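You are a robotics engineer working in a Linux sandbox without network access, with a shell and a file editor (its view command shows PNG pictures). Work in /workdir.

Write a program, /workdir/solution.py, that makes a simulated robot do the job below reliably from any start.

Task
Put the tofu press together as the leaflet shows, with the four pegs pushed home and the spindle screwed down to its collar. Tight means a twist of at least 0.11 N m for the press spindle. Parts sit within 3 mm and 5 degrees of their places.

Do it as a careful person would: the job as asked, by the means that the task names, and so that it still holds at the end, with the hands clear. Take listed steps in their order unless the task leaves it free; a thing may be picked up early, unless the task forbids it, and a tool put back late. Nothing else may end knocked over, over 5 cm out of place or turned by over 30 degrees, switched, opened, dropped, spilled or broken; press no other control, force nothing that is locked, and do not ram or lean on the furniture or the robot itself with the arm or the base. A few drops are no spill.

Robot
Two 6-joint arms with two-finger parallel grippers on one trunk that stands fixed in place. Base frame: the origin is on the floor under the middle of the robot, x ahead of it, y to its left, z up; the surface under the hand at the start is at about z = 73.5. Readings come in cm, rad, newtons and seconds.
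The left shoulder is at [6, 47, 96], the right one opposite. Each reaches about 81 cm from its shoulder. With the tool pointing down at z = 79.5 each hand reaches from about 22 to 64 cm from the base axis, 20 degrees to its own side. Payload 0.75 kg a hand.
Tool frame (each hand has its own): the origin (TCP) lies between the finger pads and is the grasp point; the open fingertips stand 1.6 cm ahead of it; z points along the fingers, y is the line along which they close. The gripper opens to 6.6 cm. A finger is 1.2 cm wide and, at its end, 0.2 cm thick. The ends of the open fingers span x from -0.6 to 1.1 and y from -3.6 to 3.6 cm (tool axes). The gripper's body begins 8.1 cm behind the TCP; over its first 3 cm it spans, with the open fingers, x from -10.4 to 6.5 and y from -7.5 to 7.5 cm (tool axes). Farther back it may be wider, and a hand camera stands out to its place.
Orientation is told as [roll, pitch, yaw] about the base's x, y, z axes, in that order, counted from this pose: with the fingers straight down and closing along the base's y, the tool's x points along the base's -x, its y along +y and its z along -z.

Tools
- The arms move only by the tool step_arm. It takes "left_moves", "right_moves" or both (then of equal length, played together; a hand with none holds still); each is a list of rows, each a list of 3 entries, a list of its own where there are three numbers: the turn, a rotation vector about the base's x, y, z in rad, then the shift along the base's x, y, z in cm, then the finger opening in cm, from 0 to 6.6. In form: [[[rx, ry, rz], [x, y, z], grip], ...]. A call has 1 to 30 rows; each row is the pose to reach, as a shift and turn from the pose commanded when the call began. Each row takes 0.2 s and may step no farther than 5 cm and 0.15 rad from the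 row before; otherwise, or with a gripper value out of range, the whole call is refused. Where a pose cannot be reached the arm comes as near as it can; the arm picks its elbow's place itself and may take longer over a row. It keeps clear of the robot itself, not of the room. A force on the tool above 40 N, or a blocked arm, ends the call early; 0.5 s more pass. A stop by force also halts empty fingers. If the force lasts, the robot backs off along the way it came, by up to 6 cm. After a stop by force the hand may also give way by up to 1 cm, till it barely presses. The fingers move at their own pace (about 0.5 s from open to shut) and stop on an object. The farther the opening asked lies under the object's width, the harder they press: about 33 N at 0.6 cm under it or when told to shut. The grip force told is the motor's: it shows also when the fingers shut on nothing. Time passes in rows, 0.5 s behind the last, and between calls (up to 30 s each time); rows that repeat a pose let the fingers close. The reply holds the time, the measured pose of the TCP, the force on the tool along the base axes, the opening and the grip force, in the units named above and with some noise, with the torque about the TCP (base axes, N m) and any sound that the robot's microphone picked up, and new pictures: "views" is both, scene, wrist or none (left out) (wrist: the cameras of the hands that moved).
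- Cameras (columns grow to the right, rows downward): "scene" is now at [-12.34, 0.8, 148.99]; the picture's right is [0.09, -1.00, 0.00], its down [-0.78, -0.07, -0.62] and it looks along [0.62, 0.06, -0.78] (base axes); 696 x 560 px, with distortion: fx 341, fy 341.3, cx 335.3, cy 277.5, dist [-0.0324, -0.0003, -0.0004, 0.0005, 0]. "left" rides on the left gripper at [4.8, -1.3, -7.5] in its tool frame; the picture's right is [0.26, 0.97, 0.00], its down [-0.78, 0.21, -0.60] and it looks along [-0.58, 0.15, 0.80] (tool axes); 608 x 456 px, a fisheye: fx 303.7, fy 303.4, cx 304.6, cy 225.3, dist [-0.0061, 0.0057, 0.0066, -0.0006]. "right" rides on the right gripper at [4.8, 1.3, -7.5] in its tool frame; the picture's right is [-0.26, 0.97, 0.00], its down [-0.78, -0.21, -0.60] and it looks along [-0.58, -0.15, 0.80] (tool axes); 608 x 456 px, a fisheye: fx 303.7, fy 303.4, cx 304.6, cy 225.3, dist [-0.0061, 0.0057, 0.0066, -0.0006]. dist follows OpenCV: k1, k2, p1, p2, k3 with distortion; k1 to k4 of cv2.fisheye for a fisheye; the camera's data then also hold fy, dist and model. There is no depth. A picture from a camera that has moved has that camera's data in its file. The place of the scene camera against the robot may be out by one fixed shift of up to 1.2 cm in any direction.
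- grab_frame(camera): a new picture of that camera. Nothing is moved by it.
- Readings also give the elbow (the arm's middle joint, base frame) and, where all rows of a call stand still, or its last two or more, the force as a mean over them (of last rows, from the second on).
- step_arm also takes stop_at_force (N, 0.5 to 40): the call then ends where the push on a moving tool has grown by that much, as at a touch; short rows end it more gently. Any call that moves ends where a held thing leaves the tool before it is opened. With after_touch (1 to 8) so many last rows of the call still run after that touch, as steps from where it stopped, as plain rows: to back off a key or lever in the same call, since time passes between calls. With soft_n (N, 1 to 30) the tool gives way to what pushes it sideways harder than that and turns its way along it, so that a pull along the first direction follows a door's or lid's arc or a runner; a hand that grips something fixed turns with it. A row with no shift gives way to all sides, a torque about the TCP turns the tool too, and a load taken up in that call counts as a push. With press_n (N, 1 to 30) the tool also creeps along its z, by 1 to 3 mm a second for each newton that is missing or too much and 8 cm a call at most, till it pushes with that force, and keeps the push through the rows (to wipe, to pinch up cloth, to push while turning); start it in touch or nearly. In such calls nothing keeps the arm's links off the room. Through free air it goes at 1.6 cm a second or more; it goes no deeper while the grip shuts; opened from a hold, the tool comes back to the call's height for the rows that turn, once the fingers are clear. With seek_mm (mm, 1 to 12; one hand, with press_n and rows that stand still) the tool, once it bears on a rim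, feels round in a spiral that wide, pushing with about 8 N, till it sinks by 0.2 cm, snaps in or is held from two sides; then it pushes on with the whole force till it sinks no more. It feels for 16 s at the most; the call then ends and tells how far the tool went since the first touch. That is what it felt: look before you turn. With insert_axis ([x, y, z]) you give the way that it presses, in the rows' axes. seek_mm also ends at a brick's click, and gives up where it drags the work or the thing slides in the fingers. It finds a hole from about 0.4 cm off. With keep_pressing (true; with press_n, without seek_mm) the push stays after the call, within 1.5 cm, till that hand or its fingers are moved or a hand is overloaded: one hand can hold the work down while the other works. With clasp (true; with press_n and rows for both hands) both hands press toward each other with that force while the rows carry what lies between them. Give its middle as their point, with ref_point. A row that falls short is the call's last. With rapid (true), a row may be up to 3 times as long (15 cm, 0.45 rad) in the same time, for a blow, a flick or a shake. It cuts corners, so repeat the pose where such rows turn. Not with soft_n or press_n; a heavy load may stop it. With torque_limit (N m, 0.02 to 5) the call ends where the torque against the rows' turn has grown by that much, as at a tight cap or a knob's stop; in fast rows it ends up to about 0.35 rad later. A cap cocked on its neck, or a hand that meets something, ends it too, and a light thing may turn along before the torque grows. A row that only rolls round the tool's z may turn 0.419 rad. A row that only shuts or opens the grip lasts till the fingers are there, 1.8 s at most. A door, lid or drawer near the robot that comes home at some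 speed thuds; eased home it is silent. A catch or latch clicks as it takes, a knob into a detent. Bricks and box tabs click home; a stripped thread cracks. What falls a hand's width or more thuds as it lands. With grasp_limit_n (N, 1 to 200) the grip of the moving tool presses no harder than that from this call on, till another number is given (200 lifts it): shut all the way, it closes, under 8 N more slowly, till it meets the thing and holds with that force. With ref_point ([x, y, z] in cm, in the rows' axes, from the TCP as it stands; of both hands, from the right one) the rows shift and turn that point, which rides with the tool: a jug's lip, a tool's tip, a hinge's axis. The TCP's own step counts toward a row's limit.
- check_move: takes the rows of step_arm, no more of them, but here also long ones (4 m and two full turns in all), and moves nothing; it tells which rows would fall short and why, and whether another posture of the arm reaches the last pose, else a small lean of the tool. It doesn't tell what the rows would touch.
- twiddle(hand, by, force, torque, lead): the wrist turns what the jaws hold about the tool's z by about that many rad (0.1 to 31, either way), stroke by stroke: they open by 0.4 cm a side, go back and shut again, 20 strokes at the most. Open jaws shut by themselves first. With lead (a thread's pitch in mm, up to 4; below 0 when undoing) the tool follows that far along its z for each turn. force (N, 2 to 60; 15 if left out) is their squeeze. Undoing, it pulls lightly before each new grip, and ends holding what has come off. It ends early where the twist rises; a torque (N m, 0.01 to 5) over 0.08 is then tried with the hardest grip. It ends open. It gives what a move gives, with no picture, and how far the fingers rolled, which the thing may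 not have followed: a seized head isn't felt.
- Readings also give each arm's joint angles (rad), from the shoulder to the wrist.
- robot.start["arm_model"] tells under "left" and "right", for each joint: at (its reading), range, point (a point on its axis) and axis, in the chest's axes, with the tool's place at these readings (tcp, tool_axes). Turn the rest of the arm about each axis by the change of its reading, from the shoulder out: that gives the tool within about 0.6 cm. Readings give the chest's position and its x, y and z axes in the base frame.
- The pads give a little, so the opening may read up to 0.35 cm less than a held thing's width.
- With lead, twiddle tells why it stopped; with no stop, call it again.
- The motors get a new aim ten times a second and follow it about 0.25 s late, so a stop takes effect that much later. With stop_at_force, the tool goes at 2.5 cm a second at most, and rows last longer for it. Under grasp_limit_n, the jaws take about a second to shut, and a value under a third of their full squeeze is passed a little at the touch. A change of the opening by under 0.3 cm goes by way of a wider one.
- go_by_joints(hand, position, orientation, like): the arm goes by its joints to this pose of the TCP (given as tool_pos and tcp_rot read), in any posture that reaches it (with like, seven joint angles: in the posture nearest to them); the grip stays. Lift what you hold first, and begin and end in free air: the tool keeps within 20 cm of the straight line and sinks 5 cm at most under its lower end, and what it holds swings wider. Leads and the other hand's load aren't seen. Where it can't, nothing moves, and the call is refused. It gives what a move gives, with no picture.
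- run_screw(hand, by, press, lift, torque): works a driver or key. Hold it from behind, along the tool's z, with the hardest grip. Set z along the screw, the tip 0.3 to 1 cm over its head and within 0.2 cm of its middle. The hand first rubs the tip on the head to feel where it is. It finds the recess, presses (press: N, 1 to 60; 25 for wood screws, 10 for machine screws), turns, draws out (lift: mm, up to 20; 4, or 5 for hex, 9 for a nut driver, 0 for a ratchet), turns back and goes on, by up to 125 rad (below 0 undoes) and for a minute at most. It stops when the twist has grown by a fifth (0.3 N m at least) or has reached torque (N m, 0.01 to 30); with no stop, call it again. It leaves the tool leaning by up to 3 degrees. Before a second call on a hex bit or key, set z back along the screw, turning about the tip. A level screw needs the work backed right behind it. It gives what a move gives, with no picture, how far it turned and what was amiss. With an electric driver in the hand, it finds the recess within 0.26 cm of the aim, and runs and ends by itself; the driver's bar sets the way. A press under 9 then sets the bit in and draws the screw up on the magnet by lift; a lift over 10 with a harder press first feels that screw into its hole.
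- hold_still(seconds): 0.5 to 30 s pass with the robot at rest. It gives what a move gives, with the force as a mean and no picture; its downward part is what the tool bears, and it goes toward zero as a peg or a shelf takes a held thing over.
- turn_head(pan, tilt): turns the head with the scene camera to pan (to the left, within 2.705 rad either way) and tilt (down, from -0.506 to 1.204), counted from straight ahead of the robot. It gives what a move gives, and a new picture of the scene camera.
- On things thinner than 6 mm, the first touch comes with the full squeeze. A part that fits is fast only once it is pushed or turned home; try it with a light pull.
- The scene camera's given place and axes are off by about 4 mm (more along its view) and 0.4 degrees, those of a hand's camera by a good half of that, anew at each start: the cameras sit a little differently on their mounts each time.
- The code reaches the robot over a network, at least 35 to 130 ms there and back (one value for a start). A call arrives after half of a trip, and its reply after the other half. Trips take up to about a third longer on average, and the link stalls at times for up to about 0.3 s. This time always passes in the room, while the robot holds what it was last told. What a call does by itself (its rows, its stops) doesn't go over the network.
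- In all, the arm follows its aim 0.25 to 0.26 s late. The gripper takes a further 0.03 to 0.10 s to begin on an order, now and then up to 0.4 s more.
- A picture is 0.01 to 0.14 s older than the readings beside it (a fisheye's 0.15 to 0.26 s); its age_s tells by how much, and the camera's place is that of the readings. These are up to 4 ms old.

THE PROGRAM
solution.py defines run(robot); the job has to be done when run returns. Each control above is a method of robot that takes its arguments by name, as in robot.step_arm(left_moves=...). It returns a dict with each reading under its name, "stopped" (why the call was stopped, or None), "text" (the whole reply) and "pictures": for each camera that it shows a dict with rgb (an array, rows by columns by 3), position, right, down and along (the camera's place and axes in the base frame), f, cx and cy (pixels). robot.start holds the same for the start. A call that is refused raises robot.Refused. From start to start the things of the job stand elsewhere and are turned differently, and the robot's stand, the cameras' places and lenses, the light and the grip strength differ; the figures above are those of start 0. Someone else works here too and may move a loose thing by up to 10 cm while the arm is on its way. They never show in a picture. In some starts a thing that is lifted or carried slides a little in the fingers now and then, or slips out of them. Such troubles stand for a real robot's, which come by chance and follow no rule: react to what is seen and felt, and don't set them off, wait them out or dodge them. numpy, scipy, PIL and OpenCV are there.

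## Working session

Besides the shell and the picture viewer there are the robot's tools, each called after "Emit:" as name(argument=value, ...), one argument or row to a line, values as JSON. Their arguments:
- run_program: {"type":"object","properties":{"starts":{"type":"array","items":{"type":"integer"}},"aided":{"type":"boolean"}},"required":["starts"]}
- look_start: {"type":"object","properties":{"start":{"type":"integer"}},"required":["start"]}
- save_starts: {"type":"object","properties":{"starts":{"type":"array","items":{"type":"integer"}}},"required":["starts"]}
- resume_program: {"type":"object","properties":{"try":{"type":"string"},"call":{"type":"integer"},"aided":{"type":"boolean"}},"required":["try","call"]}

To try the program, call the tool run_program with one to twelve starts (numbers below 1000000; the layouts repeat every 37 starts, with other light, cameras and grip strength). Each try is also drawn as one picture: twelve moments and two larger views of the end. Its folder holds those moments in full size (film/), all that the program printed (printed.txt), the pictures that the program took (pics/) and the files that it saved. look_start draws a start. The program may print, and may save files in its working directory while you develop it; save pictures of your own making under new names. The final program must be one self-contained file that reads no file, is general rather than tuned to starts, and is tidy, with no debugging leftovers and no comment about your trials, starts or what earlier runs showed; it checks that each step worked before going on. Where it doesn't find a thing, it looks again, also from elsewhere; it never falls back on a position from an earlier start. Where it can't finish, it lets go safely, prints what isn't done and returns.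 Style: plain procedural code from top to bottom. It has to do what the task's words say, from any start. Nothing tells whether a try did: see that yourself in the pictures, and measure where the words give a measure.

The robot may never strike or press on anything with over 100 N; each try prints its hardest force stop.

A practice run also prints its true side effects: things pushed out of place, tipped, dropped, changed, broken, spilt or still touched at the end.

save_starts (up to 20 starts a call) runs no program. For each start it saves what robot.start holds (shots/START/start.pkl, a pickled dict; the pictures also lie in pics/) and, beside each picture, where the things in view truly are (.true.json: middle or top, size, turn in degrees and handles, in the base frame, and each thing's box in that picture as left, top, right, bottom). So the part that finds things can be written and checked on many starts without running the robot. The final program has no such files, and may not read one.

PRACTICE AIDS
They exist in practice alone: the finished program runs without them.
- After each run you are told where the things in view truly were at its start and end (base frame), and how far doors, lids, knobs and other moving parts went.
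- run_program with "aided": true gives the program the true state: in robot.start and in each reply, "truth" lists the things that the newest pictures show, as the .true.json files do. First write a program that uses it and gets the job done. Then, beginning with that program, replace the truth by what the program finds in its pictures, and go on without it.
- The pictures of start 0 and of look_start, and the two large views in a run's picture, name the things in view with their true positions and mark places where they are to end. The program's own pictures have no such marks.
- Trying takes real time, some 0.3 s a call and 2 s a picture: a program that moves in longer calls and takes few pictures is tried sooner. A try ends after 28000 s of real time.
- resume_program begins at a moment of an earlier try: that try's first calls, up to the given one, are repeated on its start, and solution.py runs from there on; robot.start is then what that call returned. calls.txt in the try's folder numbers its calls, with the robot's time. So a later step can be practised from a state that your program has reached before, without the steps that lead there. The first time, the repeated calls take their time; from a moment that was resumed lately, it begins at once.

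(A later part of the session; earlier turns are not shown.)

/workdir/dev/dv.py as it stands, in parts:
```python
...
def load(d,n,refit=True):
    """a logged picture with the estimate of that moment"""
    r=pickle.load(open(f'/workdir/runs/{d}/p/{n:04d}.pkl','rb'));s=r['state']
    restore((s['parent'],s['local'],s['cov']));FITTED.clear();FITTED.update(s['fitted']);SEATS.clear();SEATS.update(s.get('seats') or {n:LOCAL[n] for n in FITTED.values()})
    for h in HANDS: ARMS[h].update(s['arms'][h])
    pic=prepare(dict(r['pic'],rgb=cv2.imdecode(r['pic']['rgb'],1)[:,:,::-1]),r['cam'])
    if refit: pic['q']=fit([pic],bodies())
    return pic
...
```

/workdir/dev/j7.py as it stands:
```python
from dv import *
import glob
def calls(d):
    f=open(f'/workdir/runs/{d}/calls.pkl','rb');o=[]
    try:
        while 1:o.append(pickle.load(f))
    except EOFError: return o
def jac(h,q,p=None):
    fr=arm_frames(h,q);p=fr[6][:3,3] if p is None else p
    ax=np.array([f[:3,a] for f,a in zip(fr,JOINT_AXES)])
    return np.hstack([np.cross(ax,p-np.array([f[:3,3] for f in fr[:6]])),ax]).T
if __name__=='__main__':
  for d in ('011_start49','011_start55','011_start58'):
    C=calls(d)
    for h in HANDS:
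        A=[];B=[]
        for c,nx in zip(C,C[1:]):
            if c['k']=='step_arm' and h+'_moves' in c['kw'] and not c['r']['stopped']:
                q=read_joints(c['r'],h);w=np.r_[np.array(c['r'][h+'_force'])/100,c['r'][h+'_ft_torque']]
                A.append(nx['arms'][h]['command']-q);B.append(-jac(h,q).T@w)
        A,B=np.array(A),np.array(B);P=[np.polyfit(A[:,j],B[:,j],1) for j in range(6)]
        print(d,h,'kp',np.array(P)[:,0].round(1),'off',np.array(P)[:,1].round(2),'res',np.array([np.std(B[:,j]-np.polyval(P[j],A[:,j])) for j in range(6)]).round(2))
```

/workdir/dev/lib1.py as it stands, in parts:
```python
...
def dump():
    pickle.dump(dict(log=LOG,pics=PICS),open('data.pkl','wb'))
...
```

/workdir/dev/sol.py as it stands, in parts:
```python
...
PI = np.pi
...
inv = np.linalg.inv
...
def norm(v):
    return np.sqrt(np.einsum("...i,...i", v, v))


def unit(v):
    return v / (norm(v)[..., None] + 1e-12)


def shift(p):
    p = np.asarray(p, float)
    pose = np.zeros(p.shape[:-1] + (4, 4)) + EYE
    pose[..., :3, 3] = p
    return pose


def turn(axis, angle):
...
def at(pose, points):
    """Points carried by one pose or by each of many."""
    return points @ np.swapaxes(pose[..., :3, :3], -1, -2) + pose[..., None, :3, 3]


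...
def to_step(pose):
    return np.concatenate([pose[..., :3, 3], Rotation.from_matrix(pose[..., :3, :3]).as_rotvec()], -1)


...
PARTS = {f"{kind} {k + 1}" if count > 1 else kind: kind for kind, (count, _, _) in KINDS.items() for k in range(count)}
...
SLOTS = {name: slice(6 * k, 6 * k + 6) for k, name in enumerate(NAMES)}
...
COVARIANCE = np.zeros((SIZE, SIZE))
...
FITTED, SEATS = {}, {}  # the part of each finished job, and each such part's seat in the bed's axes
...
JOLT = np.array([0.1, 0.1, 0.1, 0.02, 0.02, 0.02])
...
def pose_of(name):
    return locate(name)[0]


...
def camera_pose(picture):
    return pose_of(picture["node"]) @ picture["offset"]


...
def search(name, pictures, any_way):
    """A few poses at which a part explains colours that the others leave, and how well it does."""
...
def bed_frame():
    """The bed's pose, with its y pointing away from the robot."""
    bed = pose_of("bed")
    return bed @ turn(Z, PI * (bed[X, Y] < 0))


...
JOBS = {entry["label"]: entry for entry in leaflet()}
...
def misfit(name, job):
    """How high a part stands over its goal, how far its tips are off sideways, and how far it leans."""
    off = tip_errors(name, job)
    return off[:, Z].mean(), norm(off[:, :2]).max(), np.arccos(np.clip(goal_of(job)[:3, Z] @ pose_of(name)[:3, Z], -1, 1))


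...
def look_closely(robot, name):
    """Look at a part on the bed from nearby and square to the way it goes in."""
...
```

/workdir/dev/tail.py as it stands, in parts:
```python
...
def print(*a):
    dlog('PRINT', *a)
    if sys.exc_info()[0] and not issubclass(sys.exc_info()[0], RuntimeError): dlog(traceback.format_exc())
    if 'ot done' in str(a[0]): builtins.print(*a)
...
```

View /workdir/dev/b.png

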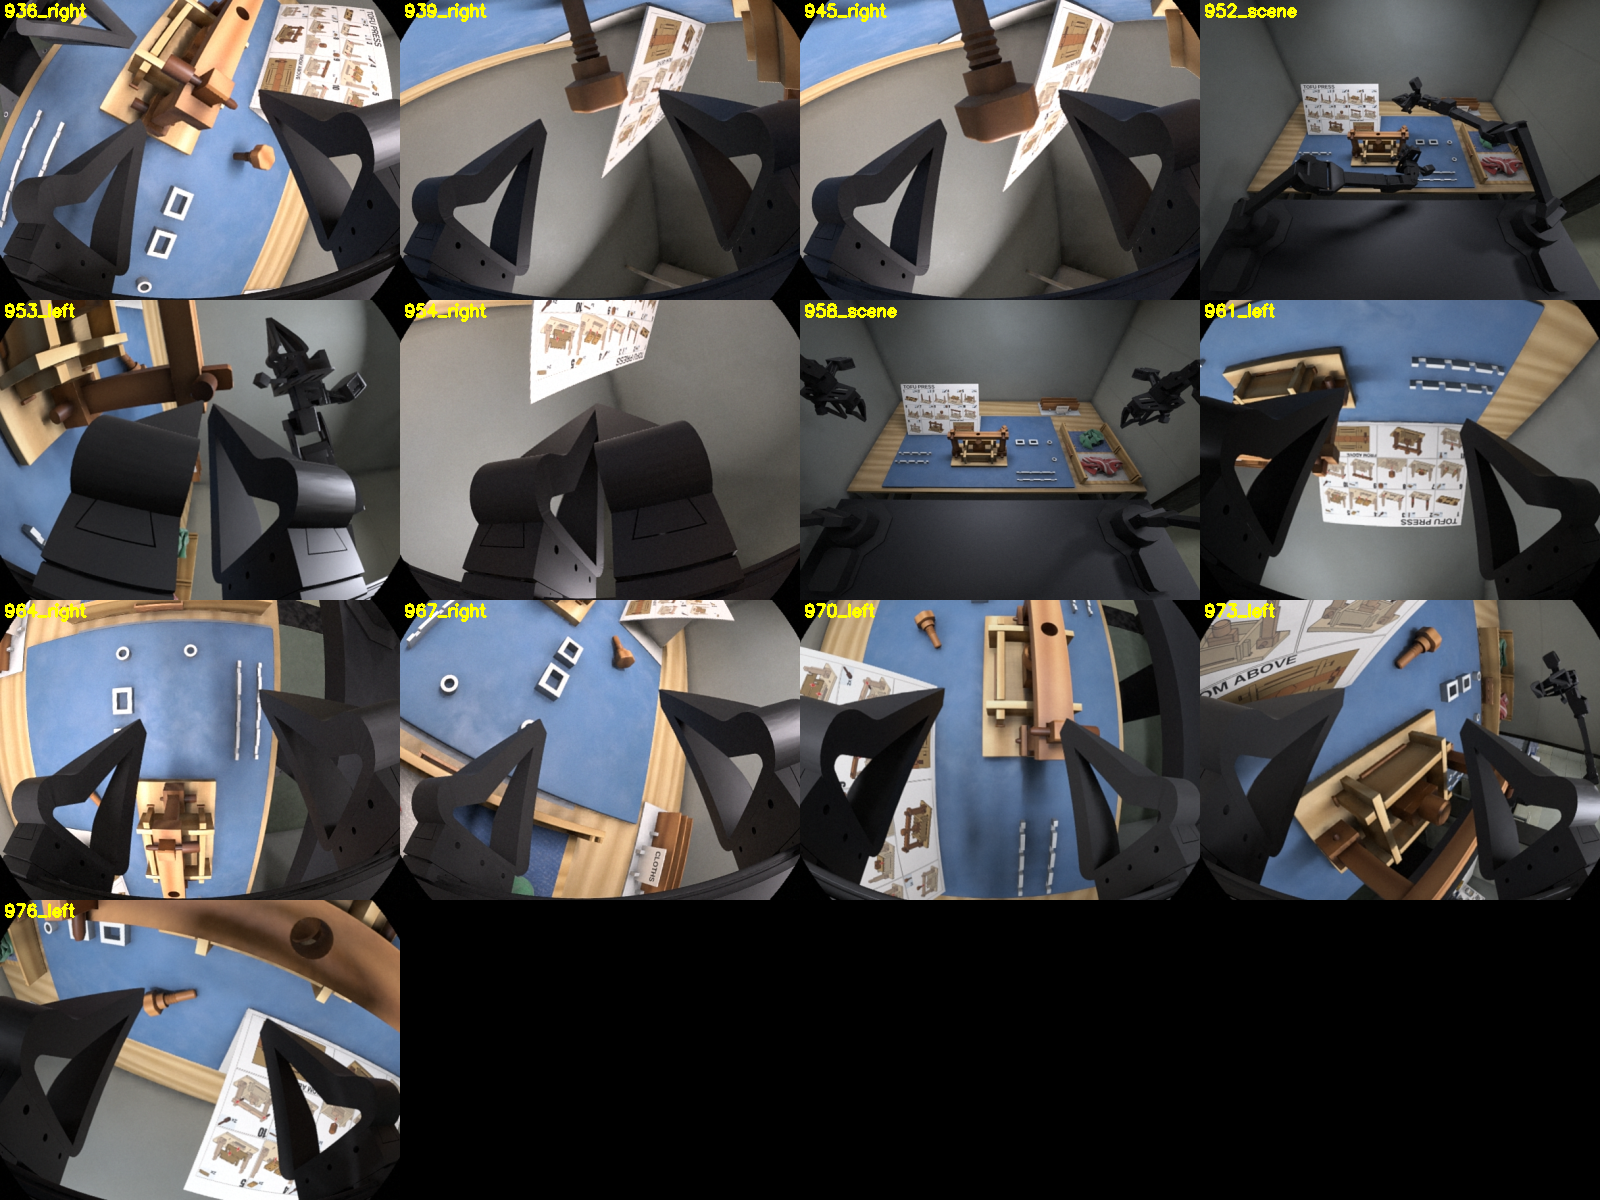

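View /workdir/dev/a.png

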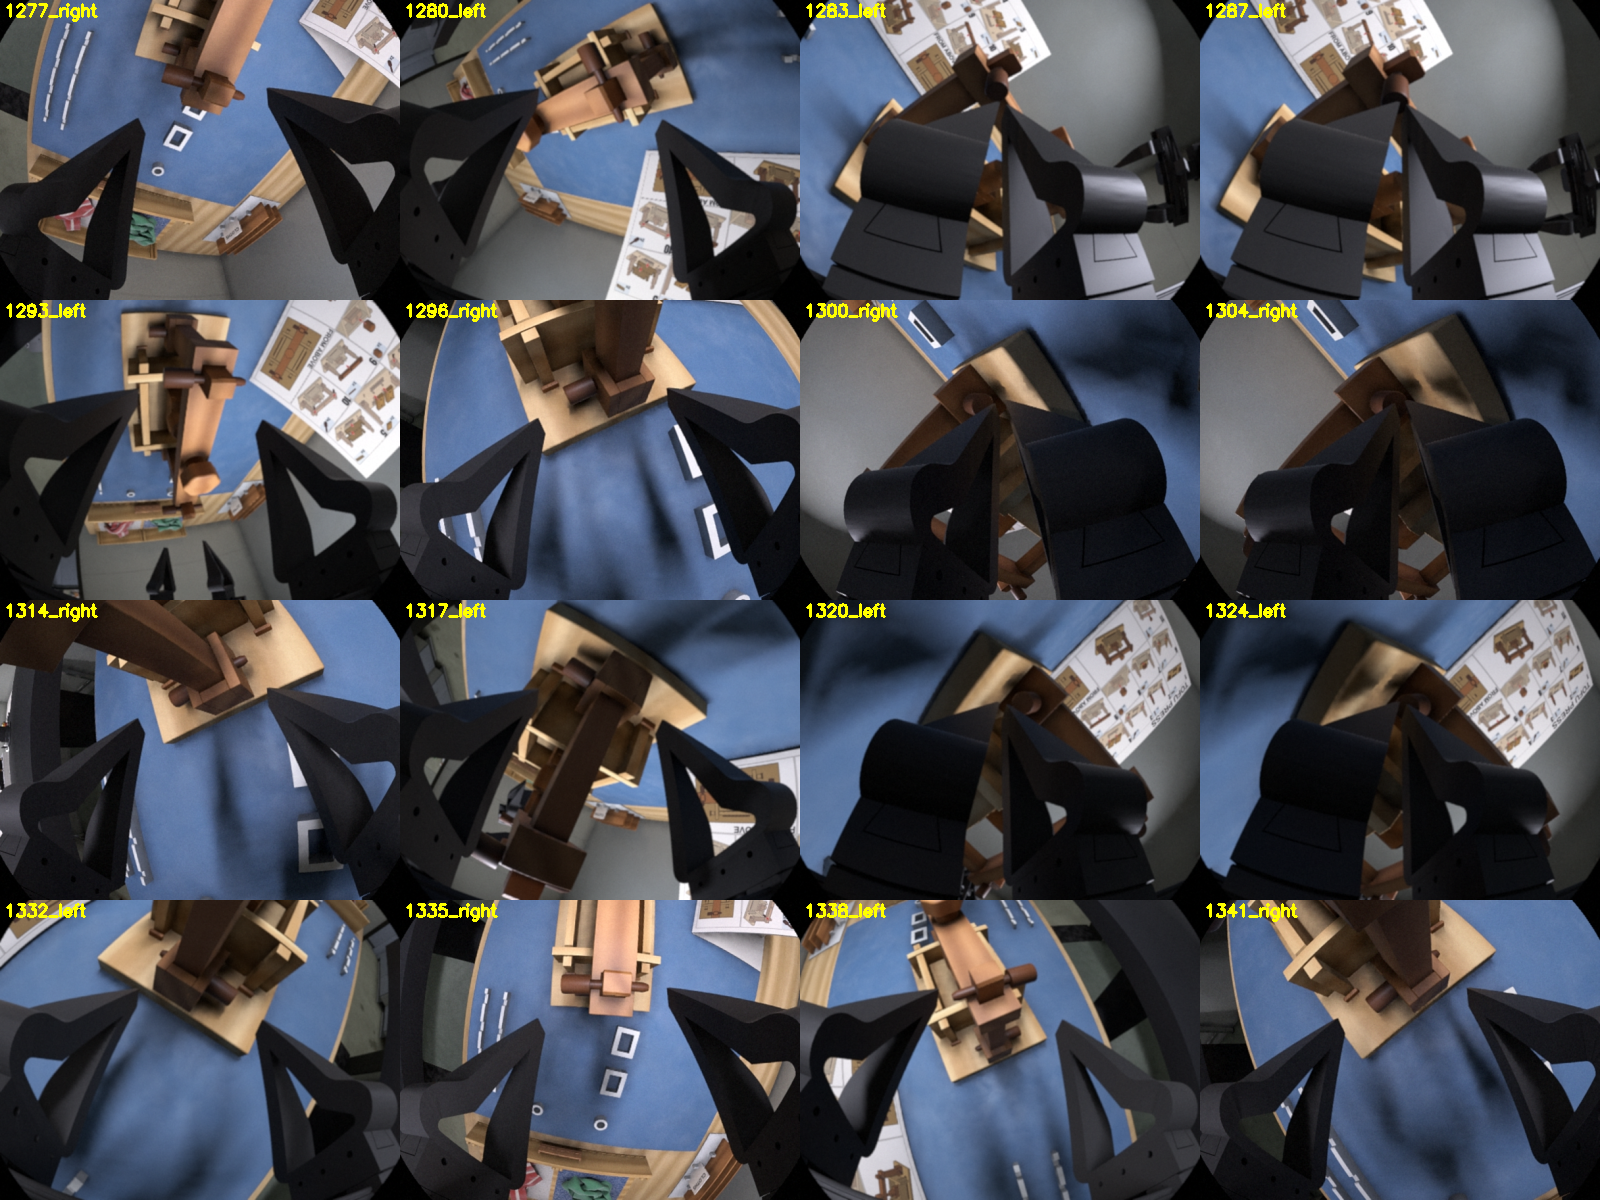

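```bash
cd /workdir/dev; cat > r1.py <<'E'
import glob,pickle,numpy as np,sys
import sol as S
np.set_printoptions(precision=2,suppress=True,linewidth=200)
for run in sorted(glob.glob('../runs/01[678]_start*')):
    worst={}
    for f in sorted(glob.glob(run+'/p/*.pkl')):
        s=pickle.load(open(f,'rb'))['state']
        for n,seat in s.get('seats',{}).items():
            if s['parent'].get(n)!='bed' or n=='spindle': continue
            e=S.inv(seat)@s['local'][n]
            d=e[:3,3].copy(); lean=np.arccos(np.clip(e[2,2],-1,1))
            if S.PARTS[n]=='peg': d[2]=min(d[2],0)
            m=max(np.abs(d).max(),lean*3)
            if m>0.45:
                w=worst.setdefault(n,[0,None,s['n'],0,s['job']]); w[3]=s['n']
                if m>w[0]: w[0]=m; w[1]=np.r_[d,lean]
    for n,w in worst.items(): print(run[8:],n,w[1],w[2],w[3],w[4])
E
python r1.py
```

```text
016_start110 peg 3 [-0.96  0.42  0.    0.13] 1092 1109 spindle
016_start74 upright 1 [ 0.51 -0.14  0.08  0.03] 1092 1136 spindle
016_start74 peg 2 [-0.47  0.06  0.    0.11] 1168 1179 securing the pegs
016_start95 block [ 0.08 -0.43  0.86  0.04] 795 800 upper left peg
016_start95 upright 2 [-0.02  0.48 -0.3   0.1 ] 1213 1213 securing the pegs
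016_start96 peg 3 [0.26 0.22 0.   0.24] 1117 1149 spindle
017_start223 peg 2 [0.18 0.37 0.   0.16] 1005 1005 securing the pegs
017_start223 lid [ 0.27 -0.5   0.12  0.01] 1050 1050 spindle
017_start228 peg 4 [ 0.06 -0.56  0.    0.05] 1186 1195 upper left peg
017_start228 peg 1 [-0.23  0.52 -0.08  0.07] 1569 1576 securing the pegs
017_start228 block [-0.03  0.04  0.76  0.02] 1631 1658 securing the pegs
017_start232 short side 2 [-0.19  0.21 -0.76  0.01] 985 985 securing the pegs
017_start232 peg 2 [-0.58  0.13  0.    0.09] 1091 1104 securing the pegs
017_start234 peg 1 [-0.4   0.15  0.    0.15] 1126 1126 spindle
017_start235 peg 1 [ 0.02  0.53 -0.02  0.09] 1096 1096 securing the pegs
017_start245 peg 2 [0.48 0.07 0.   0.08] 1330 1330 securing the pegs
018_start226 lid [ 0.35 -0.06 -0.59  0.05] 1394 1394 securing the pegs
018_start226 peg 3 [-0.15  0.56  0.    0.1 ] 1409 1409 securing the pegs
018_start231 block [ 0.11 -0.04  0.61  0.06] 712 713 upper left peg
018_start231 peg 1 [ 0.06 -0.74  0.    0.1 ] 873 1003 spindle
018_start251 peg 2 [-0.56  0.32  0.    0.14] 1136 1194 spindle
018_start254 slat 1 [-0.19 -0.13 -0.73  0.03] 524 525 left short side
018_start254 long side 1 [-0.01  0.16 -0.95  0.14] 524 525 left short side
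018_start254 peg 1 [0.16 0.76 0.   0.14] 1096 1107 spindle
018_start263 block [-0.46 -0.04  0.82  0.05] 1154 1159 beam
```

```bash
cd /workdir; cat src/40_vision.py | sed -n 120,215p; cat dev/stub.py
```

```text
    owner = np.concatenate([np.full(len(points), k) for k, (points, _) in enumerate(outlines)])
    points, along = (np.vstack(column) for column in zip(*outlines))
    pixels, rays, distance = project(picture, points), unit(points), norm(points)
    finger = np.array([name in HANDS for name in names])[owner]
    own = np.array([name == picture["camera"] for name in names])[owner]
    k = np.nonzero(in_frame(picture, points, pixels) & (own | ~finger))[0]
    k = k[own[k] | (arm_depth(picture["balls"], rays[k]) > distance[k])]
    k = k[cast(solids, rays[k], 0.01)[0] > distance[k] - 0.005]
    points, pixels, across = points[k], pixels[k], unit(np.cross(rays[k], along[k]))
    tangent = 100 * (project(picture, points + 0.01 * along[k]) - pixels)
    normal = unit(tangent)[:, ::-1] * [-1, 1]
    scale = 100 * ((project(picture, points + 0.01 * across) - pixels) * normal).sum(1, keepdims=True) + 1e-9
    beside = unit(points + across / scale * np.array([-2.6, -0.3, 0.3, 2.6])[:, None, None])
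    faces = cast(solids, beside.reshape(-1, 3))[1].reshape(4, -1)
    return dict(owner=owner[k], pixels=pixels, tangent=unit(tangent), normal=normal,
                slope=np.c_[across, np.cross(points, across)] * scale,
                materials=solids["material"][faces[[0, 3]] // 3] * ~own[k],
                length=np.minimum(1, norm(tangent) / 10),
                lone=own[k] | (faces[0] == faces[1]) & (faces[2] == faces[3]))


def edges_near(picture, edges, reach):
    """Offsets and strengths of the picture's best edges across each expected edge point."""
    offsets = np.arange(-reach - 3, reach + 3.1, 0.5)
    profile = 0
    for aside in (-1.2, 0, 1.2):
        line = (edges["pixels"] + aside * edges["tangent"])[:, None] + offsets[:, None] * edges["normal"][:, None]
        profile += cv2.remap(picture["linear"], line.astype(np.float32), None, cv2.INTER_LINEAR,
                             borderMode=cv2.BORDER_REPLICATE) / 3
    rise, shade = norm(profile[:, 5:-3] - profile[:, 3:-5]), 255 * profile ** (1 / 2.2)
    contrast = (norm(shade[:, 5:-3] - shade[:, 3:-5]) / (shade[:, 4:-4, 1] + 25)) ** 2
    hue = np.log((shade[..., :1] + 6) / (shade[..., :0:-1] + 6))
    change = (COLOURS[edges["materials"][1], :2] - COLOURS[edges["materials"][0], :2])[:, None]
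    telling = edges["materials"].all(0)[:, None] & (norm(change) > 0.4)
    agreement = np.clip(2.5 * ((hue[:, 8:] - hue[:, :-8]) * change).sum(2) / (norm(change) ** 2 + 1e-6), 0.05, 1)
    strength = contrast / (contrast + 0.08 ** 2) * np.where(telling, agreement, 0.7)
    strength = strength[:, 1:-1] * ((rise[:, 1:-1] > rise[:, :-2]) & (rise[:, 1:-1] >= rise[:, 2:]))
    row, best = np.arange(len(rise))[:, None], np.argsort(-strength, axis=1)[:, :4]
    before, peak, after = rise[row, best], rise[row, best + 1], rise[row, best + 2]
    fine = 0.25 * np.clip((before - after) / (before - 2 * peak + after - 1e-9), -1, 1)
    return offsets[best + 5] + fine, strength[row, best]


def gather_edges(pictures, names, reach):
    """Expected and found edges of all pictures, and per picture and body how they move with the slots."""
    found, slopes = [], []
    located = [locate(name)[1] for name in names]
    for number, picture in enumerate(pictures):
        into_camera, own = adjoint(inv(camera_pose(picture))), locate(picture["node"])[1]
        slopes += [into_camera @ (slope - own) for slope in located]
        edges = expected_edges(picture, names)
        if len(edges["owner"]):
            found.append((edges["owner"] + number * len(names), edges["slope"], edges["length"], edges["lone"],
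                          *edges_near(picture, edges, reach)))
    return [np.concatenate(column) for column in zip(*found)], np.array(slopes)


def fit(pictures, names, reaches=(12, 6, 3)):
    """Correct the estimate by the pictures' edges.

    Returns, per body, how much of its edges should show and the share of that which was found.
    """
    total, seen, share = np.zeros(SIZE), np.zeros(len(names)), np.zeros(len(names))
    posterior = COVARIANCE
    for reach in reaches:
        found, slopes = gather_edges(pictures, names, reach)
        if not found:
            break
        group, slope, length, lone, offsets, strength = found
        member = (group == np.arange(len(slopes))[:, None]) * 1.0
        prior = (slopes @ COVARIANCE @ slopes.transpose(0, 2, 1))[group]
        spread = 1.5 * np.sqrt(np.abs(np.einsum("ni,nij,nj->n", slope, prior, slope)))
        outer = (slope[:, :, None] * slope[:, None]).reshape(-1, 36)
        weight = length * np.where(lone, 1, 0.3 if reach > 3 else 0.05)
        step = np.zeros(SIZE)
        for blur in np.geomspace(reach / 2, reach / 5, 6):
            sigma = np.clip(spread, 0.6, blur)
            miss = offsets - (slope * (slopes @ step)[group]).sum(1)[:, None]
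            pull = strength * np.exp(-0.5 * (miss / sigma[:, None]) ** 2)
            match = pull.sum(1) / (pull.sum(1) + 0.12)
            shown, matched = member @ weight, member @ (weight * match)
            trust = np.clip((matched / (shown + 1.5) - (0.2 if reach <= 3 else 0)) / 0.2, 0, 1) / (1 + matched / 80)
            noise = weight * match * trust[group] / (1.6 * sigma) ** 2
            aim = (pull * offsets).sum(1) / (pull.sum(1) + 1e-9)
            stacked = slopes.reshape(-1, SIZE).T
            information = stacked @ (((member * noise) @ outer).reshape(-1, 6, 6) @ slopes).reshape(-1, SIZE)
            posterior = np.linalg.solve(np.eye(SIZE) + COVARIANCE @ information, COVARIANCE)
            step = posterior @ (stacked @ ((member * (noise * aim)) @ slope).ravel() + information @ total) - total
        nudge(step)
        total += step
        seen = shown.reshape(len(pictures), -1).sum(0)
        share = matched.reshape(len(pictures), -1).sum(0) / (seen + 1e-9)
    COVARIANCE[:] = (posterior + posterior.T) / 2
    return dict(zip(names, zip(seen, share)))


"""kinematic stub with perfect perception: tests planning only"""
from dv import *
import sys
class Robot:
    Refused=ZeroDivisionError
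    def __init__(s,st):
        s.start=st;s.T={h:tool_pose(h,read_joints(st,h)+lead(h,read_joints(st,h))) for h in HANDS};s.q={h:read_joints(st,h) for h in HANDS};s.w={h:6.6 for h in HANDS};s.t=0;s.n=0;s.obj={h:0 for h in HANDS}
    def reply(s):
        r=dict(stopped=None,text='',t=s.t)
        for h in HANDS:
            T=tool_pose(h,s.q[h]);r[h+'_tool_pos']=T[:3,3];r[h+'_tcp_rot']=Rotation.from_matrix((T@turn(Y,PI))[:3,:3]).as_euler('xyz');r[h+'_grip_width']=s.w[h];r[h+'_ft_torque']=[0,0,0];r[h+'_force']=[0,0,0]
        return r
    def step_arm(s,**k):
        for h in HANDS:
            rows=k.get(h+'_moves')
            if not rows: continue
            assert len(rows)<=30;T0=s.T[h]
            for a,b,g in rows:
                T=shift(T0[:3,3]+b);T[:3,:3]=Rotation.from_rotvec(a).as_matrix()@T0[:3,:3];d=to_step(inv(s.T[h])@T);assert norm(d[:3])<5 and norm(d[3:])<.15,d
                s.T[h]=T;c=joints_for(h,T);l=lead(h,c);B=lead(h,c,1)-l;c=c-l;s.q[h]=np.clip(s.q[h],c-B,c+B);s.w[h]=g if g>0 else s.obj[h]
            n=len(rows)
        s.t+=.2*n+.6;s.n+=1
        return dict(s.reply(),stopped='twist' if 'torque_limit' in k and misfit('spindle',JOBS['spindle'])[0]<.05 else None)
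LOG=[];J=[JOBS['spindle']]
def look(robot,cameras=HANDS,*a,**k): robot.t+=.9;robot.pics+=len(cameras);return [],{n:(99,.9) for n in bodies()}
sol.look=look
g0=sol.grip
def grip(robot,hand,name,grasp,width,*a):
    robot.obj[hand]=width;g0(robot,hand,name,grasp,width,*a);LOG.append(hand[0].upper()+'%d'%np.degrees(np.arccos(min(1,-pose_of(hand)[2,2]))))
sol.grip=grip
b0=sol.back_off
def back_off(robot,hand,name,*a):
    if PARENT[name]=='bed':
        q=posture(hand);LOG.append('>%d'%np.degrees(np.arccos(min(1,-pose_of(hand)[2,2])))+('!%.1f'%strain(q) if strain(q)>1 else ''))
    b0(robot,hand,name,*a)
    if PARENT[name]=='bed': LOCAL[name]=LOCAL[name]@shift((0,0,J[0]['floor']-misfit(name,J[0])[0]))
sol.back_off=back_off
s0=sol.slide
def slide(robot,name,hand,grasp,width,steps):
    robot.obj[hand]=width;LOG.append(f'[slide {name} {hand[0]} {((pose_of(name)@steps[-1]-pose_of(name))[:2,3]).round(0)} {to_step(steps[-1])[5]:.1f}]');s0(robot,name,hand,grasp,width,steps)
sol.slide=slide
p0=sol.put_down
def put_down(robot,name): p0(robot,name);LOCAL[name]=shift(.3*UP)@LOCAL[name];LOG.append(f'[down {name} {pose_of(name)[:2,3].round()}]')
sol.put_down=put_down
rf0=sol.reach_for
def reach_for(robot,hand,name,grasp,width):
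    robot.obj[hand]=0 if name!='bed' else width;rf0(robot,hand,name,grasp,width);q=posture(hand)
    if strain(q)>1: LOG.append('(!%.1f e%.2f)'%(strain(q),q[2]))
sol.reach_for=reach_for
sol.survey=lambda robot,*a:[travel(robot,h,parking(h)) for h in HANDS]
SP=pickle.load(open('/workdir/dev/spindles.pkl','rb')) if os.path.exists('/workdir/dev/spindles.pkl') else {}
def setup(s):
    st=pickle.load(open(f'/workdir/shots/{s}/start.pkl','rb'));r=Robot(st);r.pics=0;tr=truth(s);B=shift([float(x) for x in os.environ.get('BIAS','0,0,0').split(',')]);tr={n:B@T for n,T in tr.items()}
    begin_estimate(st);begin_arms();FITTED.clear()
    for n,T in tr.items(): put(n,None if n=='mat' else 'mat',T,JOLT)
    rng=np.random.default_rng(s)
    if s in SP: put('spindle','mat',B@SP[s],JOLT)
    for j in JOBS.values(): j['tries']=0
    for n in PARTS:
        while n not in PARENT:
            p=at(tr['mat'],rng.uniform((-22,-42,0),(10,-8,0))[None])
            if all(body_distance(m,at(inv(pose_of(m)),p+(0,0,2.5)))[0]>(2.4 if m=='mat' else 4) for m in bodies()): put(n,'mat',shift(p[0])@turn(Z,rng.uniform(0,6)),JOLT)
    for h in HANDS: follow(r,h,[parking(h)])
    return r
if __name__=='__main__':
  for s in map(int,sys.argv[1:]):
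    r=setup(s);t=time.time();LOG.clear()
    carry_on(r,draw_bed_near,dict(label='room'))
    for n in PARTS:
        if n!='bed' and PARTS[n] not in RACK_SLOTS: carry_on(r,fetch_early,dict(label=n,tries=0))
    for j in JOBS.values():
        if j['label']==os.environ.get('STOP'): break
        LOG.append(' '+j['kind'][:3]+':');J[0]=j
        carry_on(r,draw_bed_near,j)
        if not carry_on(r,fit_part,j): LOG.append('FAIL');break
    else:
        try: h,g,sw=plan_stroke();LOG.append(' turn:%s%d/%d'%(h[0],np.degrees(np.arccos(-g[2,2])),round(np.degrees(sw))))
        except RuntimeError as e: LOG.append(' turn:FAIL')
        LOG.append(' poke:')
        for l,j in JOBS.items():
            if j['kind']=='peg':
                try: h,g=plan_poke(FITTED[l],j);LOG.append('%s%d'%(h[0],np.degrees(np.arccos(-g[2,2]))))
                except RuntimeError: LOG.append('FAIL')
    print(s,f'cpu{time.time()-t:.0f} t{r.t:.0f} p{r.pics}',''.join(LOG),flush=True)
  import resource;print('rss MB',resource.getrusage(resource.RUSAGE_SELF).ru_maxrss/1000)
```

```bash
cd /workdir/dev; cat q15.py; cat dv.py; W=170 ./lg ../runs/018_start251 1130 1330 'LOOK|JOB|REGAIN' 2>/dev/null | head -60; cat lg
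```

```text
"""peg depth (truth) through the securing steps"""
from j7 import *
for d in sorted(os.path.basename(p) for p in glob.glob(f'/workdir/runs/{sys.argv[1]}')):
    L=open(f'/workdir/runs/{d}/log.txt').read().split('\n');ev={}
    for l in L:
        if 'JOB secure' in l or 'JOB tighten' in l or 'JOB withdraw' in l: ev[int(l.split()[0])]=l.split()[3][:6]
        if 'poke.travel' in l: ev[int(l.split()[0])]='poke '+l.split()[3]
    cur={};print('==',d)
    for c in calls(d):
        T=c['r'].get('truth') or []
        b=[t for t in T if t['name']=='press bed']
        if b:
            B=shift(b[0]['centre'])@turn(Z,np.radians(b[0]['yaw']));fl=B[0,1]<0;B=B@turn(Z,PI*fl)
            for t in T:
                p=at(inv(B),np.array([t['centre']]))[0]
                if t['name']=='locking peg' and abs(abs(p[0])-11.5)<.5: cur[('U' if p[2]>8 else 'L')+('r' if p[0]>0 else 'l')]=-.6-p[1]
                if t['name']=='press beam': cur['beam']=-p[1];cur['byaw']=(t['yaw']-b[0]['yaw']+45)%90-45
        if c['n'] in ev:
            n=max(m for m in pics(d) if m<=c['n']);load(d,n)
            print(c['n'],f"{ev[c['n']]:7s}",' '.join(f'{k}:{v:.2f}' for k,v in sorted(cur.items())),' est',' '.join('%.2f'%misfit(FITTED[l],JOBS[l])[0] for l in JOBS if 'peg' in l and l in FITTED))
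import os
os.environ['OPENBLAS_NUM_THREADS']='1'
import pickle,json,time,sys
import sol
from sol import *
np.set_printoptions(precision=3,suppress=True,linewidth=170)
KIND={'press bed':'bed','long mould side':'long side','short mould side':'short side','drain slat':'slat','press upright':'upright','locking peg':'peg','press lid':'lid','round pressure block':'block','press beam':'beam'}
def tpose(t):
    k=KIND[t['name']]; T=shift(t['centre'])@turn(Z,np.radians(t['yaw']))
    if k=='peg': return k,T@turn(X,PI/2)@shift((0,0,-3.4))
    return k,T@shift((0,0,-t['size'][2]/2))
def truth(s):
    T={}
    for c in ['scene','left','right']:
        for t in json.load(open(f'/workdir/shots/{s%37}/pics/000_{c}.true.json'))['things']: T[(t['name'],tuple(t['centre']))]=t
    out={}
    for t in T.values():
        k,P=tpose(t); out[next(n for n in PARTS if PARTS[n]==k and n not in out)]=P
    o=np.mean([T[:2,3] for k,T in out.items() if 'long' in k],0)-[46,41.25]
    return {'mat':shift((56.5+o[0],2.5+o[1],74.7)),**out}
def draw(pic,names=None,k=2,gam=.75,balls=False):
    im=cv2.resize((255*(pic['rgb'][:,:,::-1]/255)**gam).astype(np.uint8),None,fx=k,fy=k,interpolation=cv2.INTER_CUBIC)
    e=expected_edges(pic,names or bodies())
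    if balls:
        b=pic['balls']
        for c in b[b[:,2]>0]:
            a=unit(np.cross(c[:3],[1,.1,0]));d=unit(np.cross(c[:3],a));t=np.linspace(0,6.28,20)[:,None]
            cv2.polylines(im,[((project(pic,c[:3]+c[3]*(a*np.cos(t)+d*np.sin(t)))+.5)*k).astype(np.int32)],True,(255,120,0))
    for u,c in zip(e['pixels'],e['lone']):
        cv2.circle(im,tuple(np.round(((u+.5)*k-.5)*16).astype(int).tolist()),8,(0,255,0) if c else (0,255,255),-1,cv2.LINE_AA,4)
    return im
def tile(ims,n,f='/workdir/dev/a.png'):
    H=max(i.shape[0] for i in ims);W=max(i.shape[1] for i in ims)
    ims=[cv2.copyMakeBorder(i,0,H-i.shape[0],0,W-i.shape[1],0) for i in ims]; ims+=[ims[0]*0]*(-len(ims)%n)
    cv2.imwrite(f,np.vstack([np.hstack(ims[i:i+n]) for i in range(0,len(ims),n)]))
def load(d,n,refit=True):
    """a logged picture with the estimate of that moment"""
    r=pickle.load(open(f'/workdir/runs/{d}/p/{n:04d}.pkl','rb'));s=r['state']
    restore((s['parent'],s['local'],s['cov']));FITTED.clear();FITTED.update(s['fitted']);SEATS.clear();SEATS.update(s.get('seats') or {n:LOCAL[n] for n in FITTED.values()})
    for h in HANDS: ARMS[h].update(s['arms'][h])
    pic=prepare(dict(r['pic'],rgb=cv2.imdecode(r['pic']['rgb'],1)[:,:,::-1]),r['cam'])
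    if refit: pic['q']=fit([pic],bodies())
    return pic
def pics(d): return sorted(int(f[:4]) for f in os.listdir(f'/workdir/runs/{d}/p'))
def wire(im,pic,name,k=2,first=1):
    b=model(name);V=inv(camera_pose(pic))@pose_of(name)
    for f,hf,rd in list(zip(b['frames'],b['half'],b['round']))[first:]:
        P=at(V@f,solid_edges(hf,rd)[0]);P=P[P[:,2]>1]
        for u in project(pic,P): cv2.circle(im,tuple(np.round(((u+.5)*k-.5)*16).astype(int).tolist()),8,(0,0,255),-1,cv2.LINE_AA,4)
    return im
def crop(im,pic,p,w,h,k=2):
    u=(project(pic,at(inv(camera_pose(pic)),np.array(p,float)[None]))[0]*k).astype(int);x,y=max(0,u[0]-w//2),max(0,u[1]-h//2);return im[y:y+h,x:x+w]
def state(d,n=None):
    import glob
    f=f'/workdir/runs/{d}/end.pkl' if n is None else max((f for f in glob.glob(f'/workdir/runs/{d}/ck_*.pkl') if int(f.split('_')[-1][:-4])<=n),key=lambda f:int(f.split('_')[-1][:-4]))
    s=pickle.load(open(f,'rb'));restore((s['parent'],s['local'],s['cov']));FITTED.clear();FITTED.update(s['fitted']);SEATS.clear();SEATS.update(s.get('seats') or {n:LOCAL[n] for n in FITTED.values()})
    for h in HANDS: ARMS[h].update(s['arms'][h])
1132 1508.6 LOOK r 0.1s bed:25/0.61 spindle:100/0.62 peg 2:16/0.52 bed [-5.09 -2.95 107.6] mis[0.06 -0.01 0.36][0.1 -0.7 -0.7]
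1136 1512.1 LOOK r 0.1s bed:22/0.54 spindle:101/0.53 peg 2:14/0.24 bed [-5.09 -2.95 107.61] mis[0.09 0.01 0.35][0.2 -1. -0.9]
1142 1521.5 REGAIN peg 3 True
1142 1521.5 LOOK r 0.5s bed:56/0.65 spindle:111/0.61 peg 2:10/0.34 bed [-5.08 -2.98 107.53] mis[0.03 -0.01 0.29][0.4 -0.4 -1.8]
1149 1533.2 LOOK r 0.1s bed:57/0.68 spindle:110/0.58 peg 2:10/0.38 peg 4:9/0.46 bed [-5.05 -2.94 107.49] mis[0.02 -0. 0.21][0.3 -0.5 -4.]
1155 1548.4 LOOK r 0.1s bed:51/0.64 spindle:112/0.60 peg 2:10/0.32 bed [-5.08 -2.96 107.39] mis[0.03 0. 0.11][0.1 -0.4 -3.3]
1161 1564.4 LOOK r 0.1s bed:53/0.68 long side 1:11/0.38 spindle:110/0.60 peg 3:24/0.51 bed [-5.03 -2.98 107.36] mis[0.07 -0.03 0.03][0.3 -0.5 0.3]
1168 1573.2 LOOK r 0.1s bed:31/0.57 spindle:86/0.58 peg 2:13/0.08 bed [-5.03 -3.02 107.58] mis[0.04 0.01 0.02][0.4 -0.7 0.6]
1175 1582.0 REGAIN spindle True
1175 1582.0 LOOK r 0.6s bed:48/0.63 spindle:97/0.63 block:20/0.50 bed [-5.04 -2.99 107.51] mis[-0.01 -0.05 0.04][-0.9 -0.4 2.3]
1177 1585.2 JOB secure_pegs securing the pegs
1180 1590.6 REGAIN peg 3 True
1180 1590.6 LOOK r 0.6s bed:76/0.74 bed [-5.04 -2.95 107.52] 
1184 1601.2 REGAIN spindle True
1184 1601.2 LOOK r 0.5s bed:23/0.65 bed [-5.05 -2.95 107.55] 
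1188 1604.8 LOOK r 0.1s bed [-5.05 -2.94 107.54] 
1194 1614.9 REGAIN block False
1194 1614.9 REGAIN peg 2 True
1194 1614.9 REGAIN peg 3 True
1194 1614.9 LOOK r 1.3s bed:113/0.76 spindle:90/0.51 block:26/0.44 bed [-5.06 -2.96 107.47] 
1197 1621.3 REGAIN peg 2 True
1197 1621.3 LOOK l 0.7s bed:38/0.80 peg 3:19/0.54 bed [-5.08 -2.97 107.55] 
1200 1629.8 LOOK l 0.1s bed:87/0.75 bed [-5.08 -2.97 107.55] 
1204 1632.9 LOOK l 0.1s bed:82/0.78 bed [-5.08 -2.97 107.58] 
1211 1647.1 REGAIN peg 2 True
1211 1647.1 LOOK l 0.5s bed:83/0.81 bed [-5.08 -3.03 107.62] 
1215 1656.4 REGAIN peg 4 True
1215 1656.4 LOOK r 0.5s bed:155/0.68 bed [-5.08 -2.96 107.63] 
1219 1666.7 REGAIN peg 1 True
1219 1666.7 LOOK l 0.5s bed:150/0.72 bed [-5.09 -2.96 107.65] 
1224 1685.1 LOOK r 0.1s bed:69/0.63 bed [-5.09 -2.95 107.64] 
1228 1688.3 LOOK r 0.1s bed:69/0.67 bed [-5.09 -2.96 107.67] 
1236 1708.7 REGAIN peg 1 True
1236 1708.7 LOOK l 0.5s bed:152/0.73 bed [-5.08 -2.94 107.71] 
1239 1714.4 REGAIN block False
1239 1714.4 REGAIN peg 3 True
1239 1714.4 LOOK r 1.0s bed:114/0.75 spindle:78/0.51 block:27/0.39 bed [-5.08 -2.96 107.61] 
1243 1725.5 REGAIN peg 2 True
1243 1725.5 LOOK l 0.7s bed:60/0.84 spindle:59/0.53 bed [-5.08 -2.96 107.59] 
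1246 1733.4 REGAIN peg 4 True
1246 1733.4 LOOK r 0.6s bed:172/0.77 bed [-5.08 -2.95 107.62] 
1246 1733.4 JOB withdraw withdrawing
#!/bin/bash
# lg run from to [grep]
awk -v a=$2 -v b=$3 '$1>=a && $1<=b' /workdir/runs/$1/log.txt | grep -E "${4:-.}" | tr -s ' ' | sed 's/\[ /[/g; s/ \]/]/g; s/, /,/g; s/ M\[[^]]*\]//; s/ w[0-9.]* mis/ mis/' | cut -c1-${W:-170}
```

```bash
cd /workdir/dev; cat > r2.py <<'E'
"""replay the close looks at pegs: estimated against true position of the peg's middle in the bed's axes"""
from dv import *
import glob,re
def cases():
    out=[]
    for d in sorted(os.path.basename(p) for p in glob.glob('/workdir/runs/01[678]_start*')):
        L=open(f'/workdir/runs/{d}/log.txt').read().split('\n');sec=False;prev=''
        for l in L:
            if ' JOB ' in l: sec='secure_pegs' in l
            if sec and ' LOOK ' in l and 'look_at' in prev: out.append((d,int(l.split()[0])))
            if ' LOOK ' in l or re.search(r' n\d+ e',l): prev=l
    return out
class R:
    def __init__(s,r): s.r=r
    def grab_frame(s,camera): return dict(pictures={camera:dict(s.r['pic'],rgb=cv2.imdecode(s.r['pic']['rgb'],1)[:,:,::-1])})
sol.rest=lambda *a:None
sol.look_at=lambda *a:None
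if __name__=='__main__':
    res=[]
    for d,n in cases()[int(sys.argv[2])::int(sys.argv[3])]:
        r=pickle.load(open(f'/workdir/runs/{d}/p/{n:04d}.pkl','rb'));pic=load(d,n,False);V=camera_pose(pic)@turn(X,.33)
        label=min((l for l in FITTED if 'peg' in l and r['cam'] in l),key=lambda l:norm(unit(at(inv(V)@pose_of(FITTED[l]),np.array([[0,0,3.4]]))[0])[:2]));name=FITTED[label]
        b=[t for t in r['truth'] if t['name']=='press bed']
        if not b: continue
        B=shift(b[0]['centre'])@turn(Z,np.radians(b[0]['yaw']));B=B@turn(Z,PI*(B[0,1]<0))
        # refine the bed's rounded yaw by the estimate
        e=to_step(inv(B)@bed_frame())[5]-to_step(pose_of('mat'))[5];B=B@turn(Z,np.clip(e,-.0087,.0087))
        want=at(JOBS[label]['seat'],np.array([[0,0,3.4]]))[0]-[0,0,2.8]
        P=[at(inv(B),np.array([t['centre']]))[0] for t in r['truth'] if t['name']=='locking peg'];P=[p for p in P if norm((p-want)[[0,2]])<1]
        if not P: continue
        COVARIANCE[SLOTS[name],SLOTS[name]]-=np.diag(JOLT**2)
        sol.look_closely(R(r),name)
        est=at(inv(bed_frame())@pose_of(name),np.array([[0,0,3.4]]))[0]-[0,0,2.8]
        res.append((d,n,label,P[0]-want,est-want,misfit(name,JOBS[label])))
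    pickle.dump(res,open(sys.argv[1],'wb'))
E
cat > r3.py <<'E'
import pickle,sys,numpy as np
np.set_printoptions(precision=2,suppress=True)
res=sum((pickle.load(open(f,'rb')) for f in sys.argv[1:]),[])
for k in ('upper','lower'):
    R=[r for r in res if k in r[2]];e=np.array([r[4]-r[3] for r in R]);m=np.array([r[5] for r in R]);t=np.array([r[3] for r in R])
    print(k,len(R),'err mean',e.mean(0),'sd',e.std(0),'|ey|>.15:',(abs(e[:,1])>.15).sum(),' true mean',t.mean(0),'sd',t.std(0),'aside p50/95',np.percentile(m[:,1],[50,95,100]),'lean',np.percentile(m[:,2],[50,95,100]))
    ok=m[:,0]<.155;print('  judged home',ok.sum(),'true out pct',np.percentile(-t[ok,1],[50,90,97,100]),' judged out',np.percentile(-t[~ok,1],[0,10,50,100]))
    for r in R:
        if r[5][0]<.155 and -r[3][1]>.24: print('   ',r[:3],r[3],r[4],np.array(r[5]))
E
time (python r2.py pa.pkl 0 2 & python r2.py pb.pkl 1 2; wait); python r3.py pa.pkl pb.pkl
```

```text
upper 285 err mean [-0.02 -0.02  0.08] sd [0.07 0.06 0.09] |ey|>.15: 8  true mean [ 0.01 -0.17 -0.06] sd [0.08 0.18 0.03] aside p50/95 [0.27 0.45 0.59] lean [0.08 0.11 0.16]
  judged home 189 true out pct [0.08 0.16 0.18 0.25]  judged out [0.07 0.13 0.25 1.08]
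    ('016_start96', 1243, 'upper left peg') [ 0.04 -0.25 -0.05] [-0.03 -0.19  0.01] [0.13 0.39 0.08]
lower 194 err mean [ 0.01 -0.02  0.01] sd [0.12 0.06 0.13] |ey|>.15: 3  true mean [-0.   -0.08 -0.05] sd [0.07 0.07 0.04] aside p50/95 [0.12 0.41 0.71] lean [0.04 0.09 0.16]
  judged home 148 true out pct [0.06 0.13 0.15 0.23]  judged out [0.01 0.09 0.15 0.25]
real	2m28.926s
user	4m47.224s
sys	0m2.189s
```

```bash
cd /workdir/dev; cat st2.py; echo ------; cat st3.py; echo; grep -h "slipped out" ../runs/01[3-9]_start*/log.txt ../runs/019*/printed.txt | grep -v injected | sed 's/.*PRINT//' | sort | uniq -c; for b in 013 014 015 016 017 018; do ls -d ../runs/${b}_* | wc -l; done
```

```text
"""recovery planning from dropped poses"""
from stub import *
FP={**pickle.load(open('/tmp/fpa.pkl','rb')),**pickle.load(open('/tmp/fpb.pkl','rb'))}
pickle.dump(FP,open('/workdir/dev/fallen.pkl','wb'))
def prep(s,n,L):
    r=setup(s);LOG.clear();kind=PARTS[n]
    # the dropped part is the first of its kind
    same=[m for m in PARTS if PARTS[m]==kind];n=min(same,key=lambda m:norm((LOCAL[m]-L)[:3,3]))
    for j in JOBS.values():
        m=next((m for m in PARTS if PARTS[m]==j['kind'] and m not in SEATS and m!=n),None)
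        if m is None: break
        put(m,'bed',seat_of(j),JOLT);FITTED[j['label']]=m;SEATS[m]=LOCAL[m]
    LOCAL[n]=L;J[0]=j
    return r,j,n
if __name__=='__main__':
  for i in map(int,sys.argv[1:]):
    if i not in FP: continue
    s,n,L=FP[i];r,j,n=prep(s,n,L);t=time.time();msgs=[];sol.print=lambda m:msgs.append(m.split(': ')[1])
    P=pose_of(n)
    ok=carry_on(r,fit_part,j)
    print(i,n,P[:3,3].round(1),'up',P[2,:3].round(2),'OK' if ok else 'FAIL',f'cpu{time.time()-t:.0f} t{r.t:.0f}',''.join(LOG),msgs,flush=True)
------
from st2 import *
def top(f='a.png'):
    im=np.full((700,1100,3),255,np.uint8)
    for n in bodies():
        b=model(n)
        for fr,hf,rd in zip(b['frames'],b['half'],b['round']):
            for p in at(pose_of(n)@fr,solid_edges(hf,rd)[0]): cv2.circle(im,(int(550-10*p[1]),int(900-10*p[0])),1,(0,0,0) if n!='mat' else (255,0,0),-1)
    return im
ims=[]
for i in map(int,sys.argv[1:]):
    s,n,L=FP[i];r,j,n=prep(s,n,L);ims.append(top())
    tools,widths,_=GRASPS[PARTS[n]]
    for h in HANDS:
        T=(pose_of(n)@tools).reshape(-1,4,4);q=joints_for(h,T);ok=(leeway(q)>0.04)&(T[:,2,2]<.4)
        g=clearance(h,q[ok],np.tile(widths,len(tools))[ok]+.6,n) if ok.any() else [-9]
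        P=pose_of(n)@presses_on(n);qq=joints_for(h,P);o2=leeway(qq)>.04
        print(i,n,h,'reach',ok.sum(),'best gap',np.sort(g)[-3:],'press',o2.sum(),np.isfinite(holding_costs(h,n,[pose_of(n)],presses_on(n),0)).sum(),is_flat(n))
tile(ims,2)

      2  far long side: the long side has slipped out of the left hand
      1  left slat: the slat has slipped out of the left hand
      1  left upright: the upright has slipped out of the right hand
      1  lid: the lid has slipped out of the left hand
      1  lid: the lid has slipped out of the right hand
      3  right slat: the slat has slipped out of the right hand
      1  spindle: the spindle has slipped out of the right hand
      1  upper right peg: the peg has slipped out of the right hand
      1 beam: the beam has slipped out of the left hand
      1 spindle: the spindle has slipped out of the right hand
6
4
6
8
12
12
```

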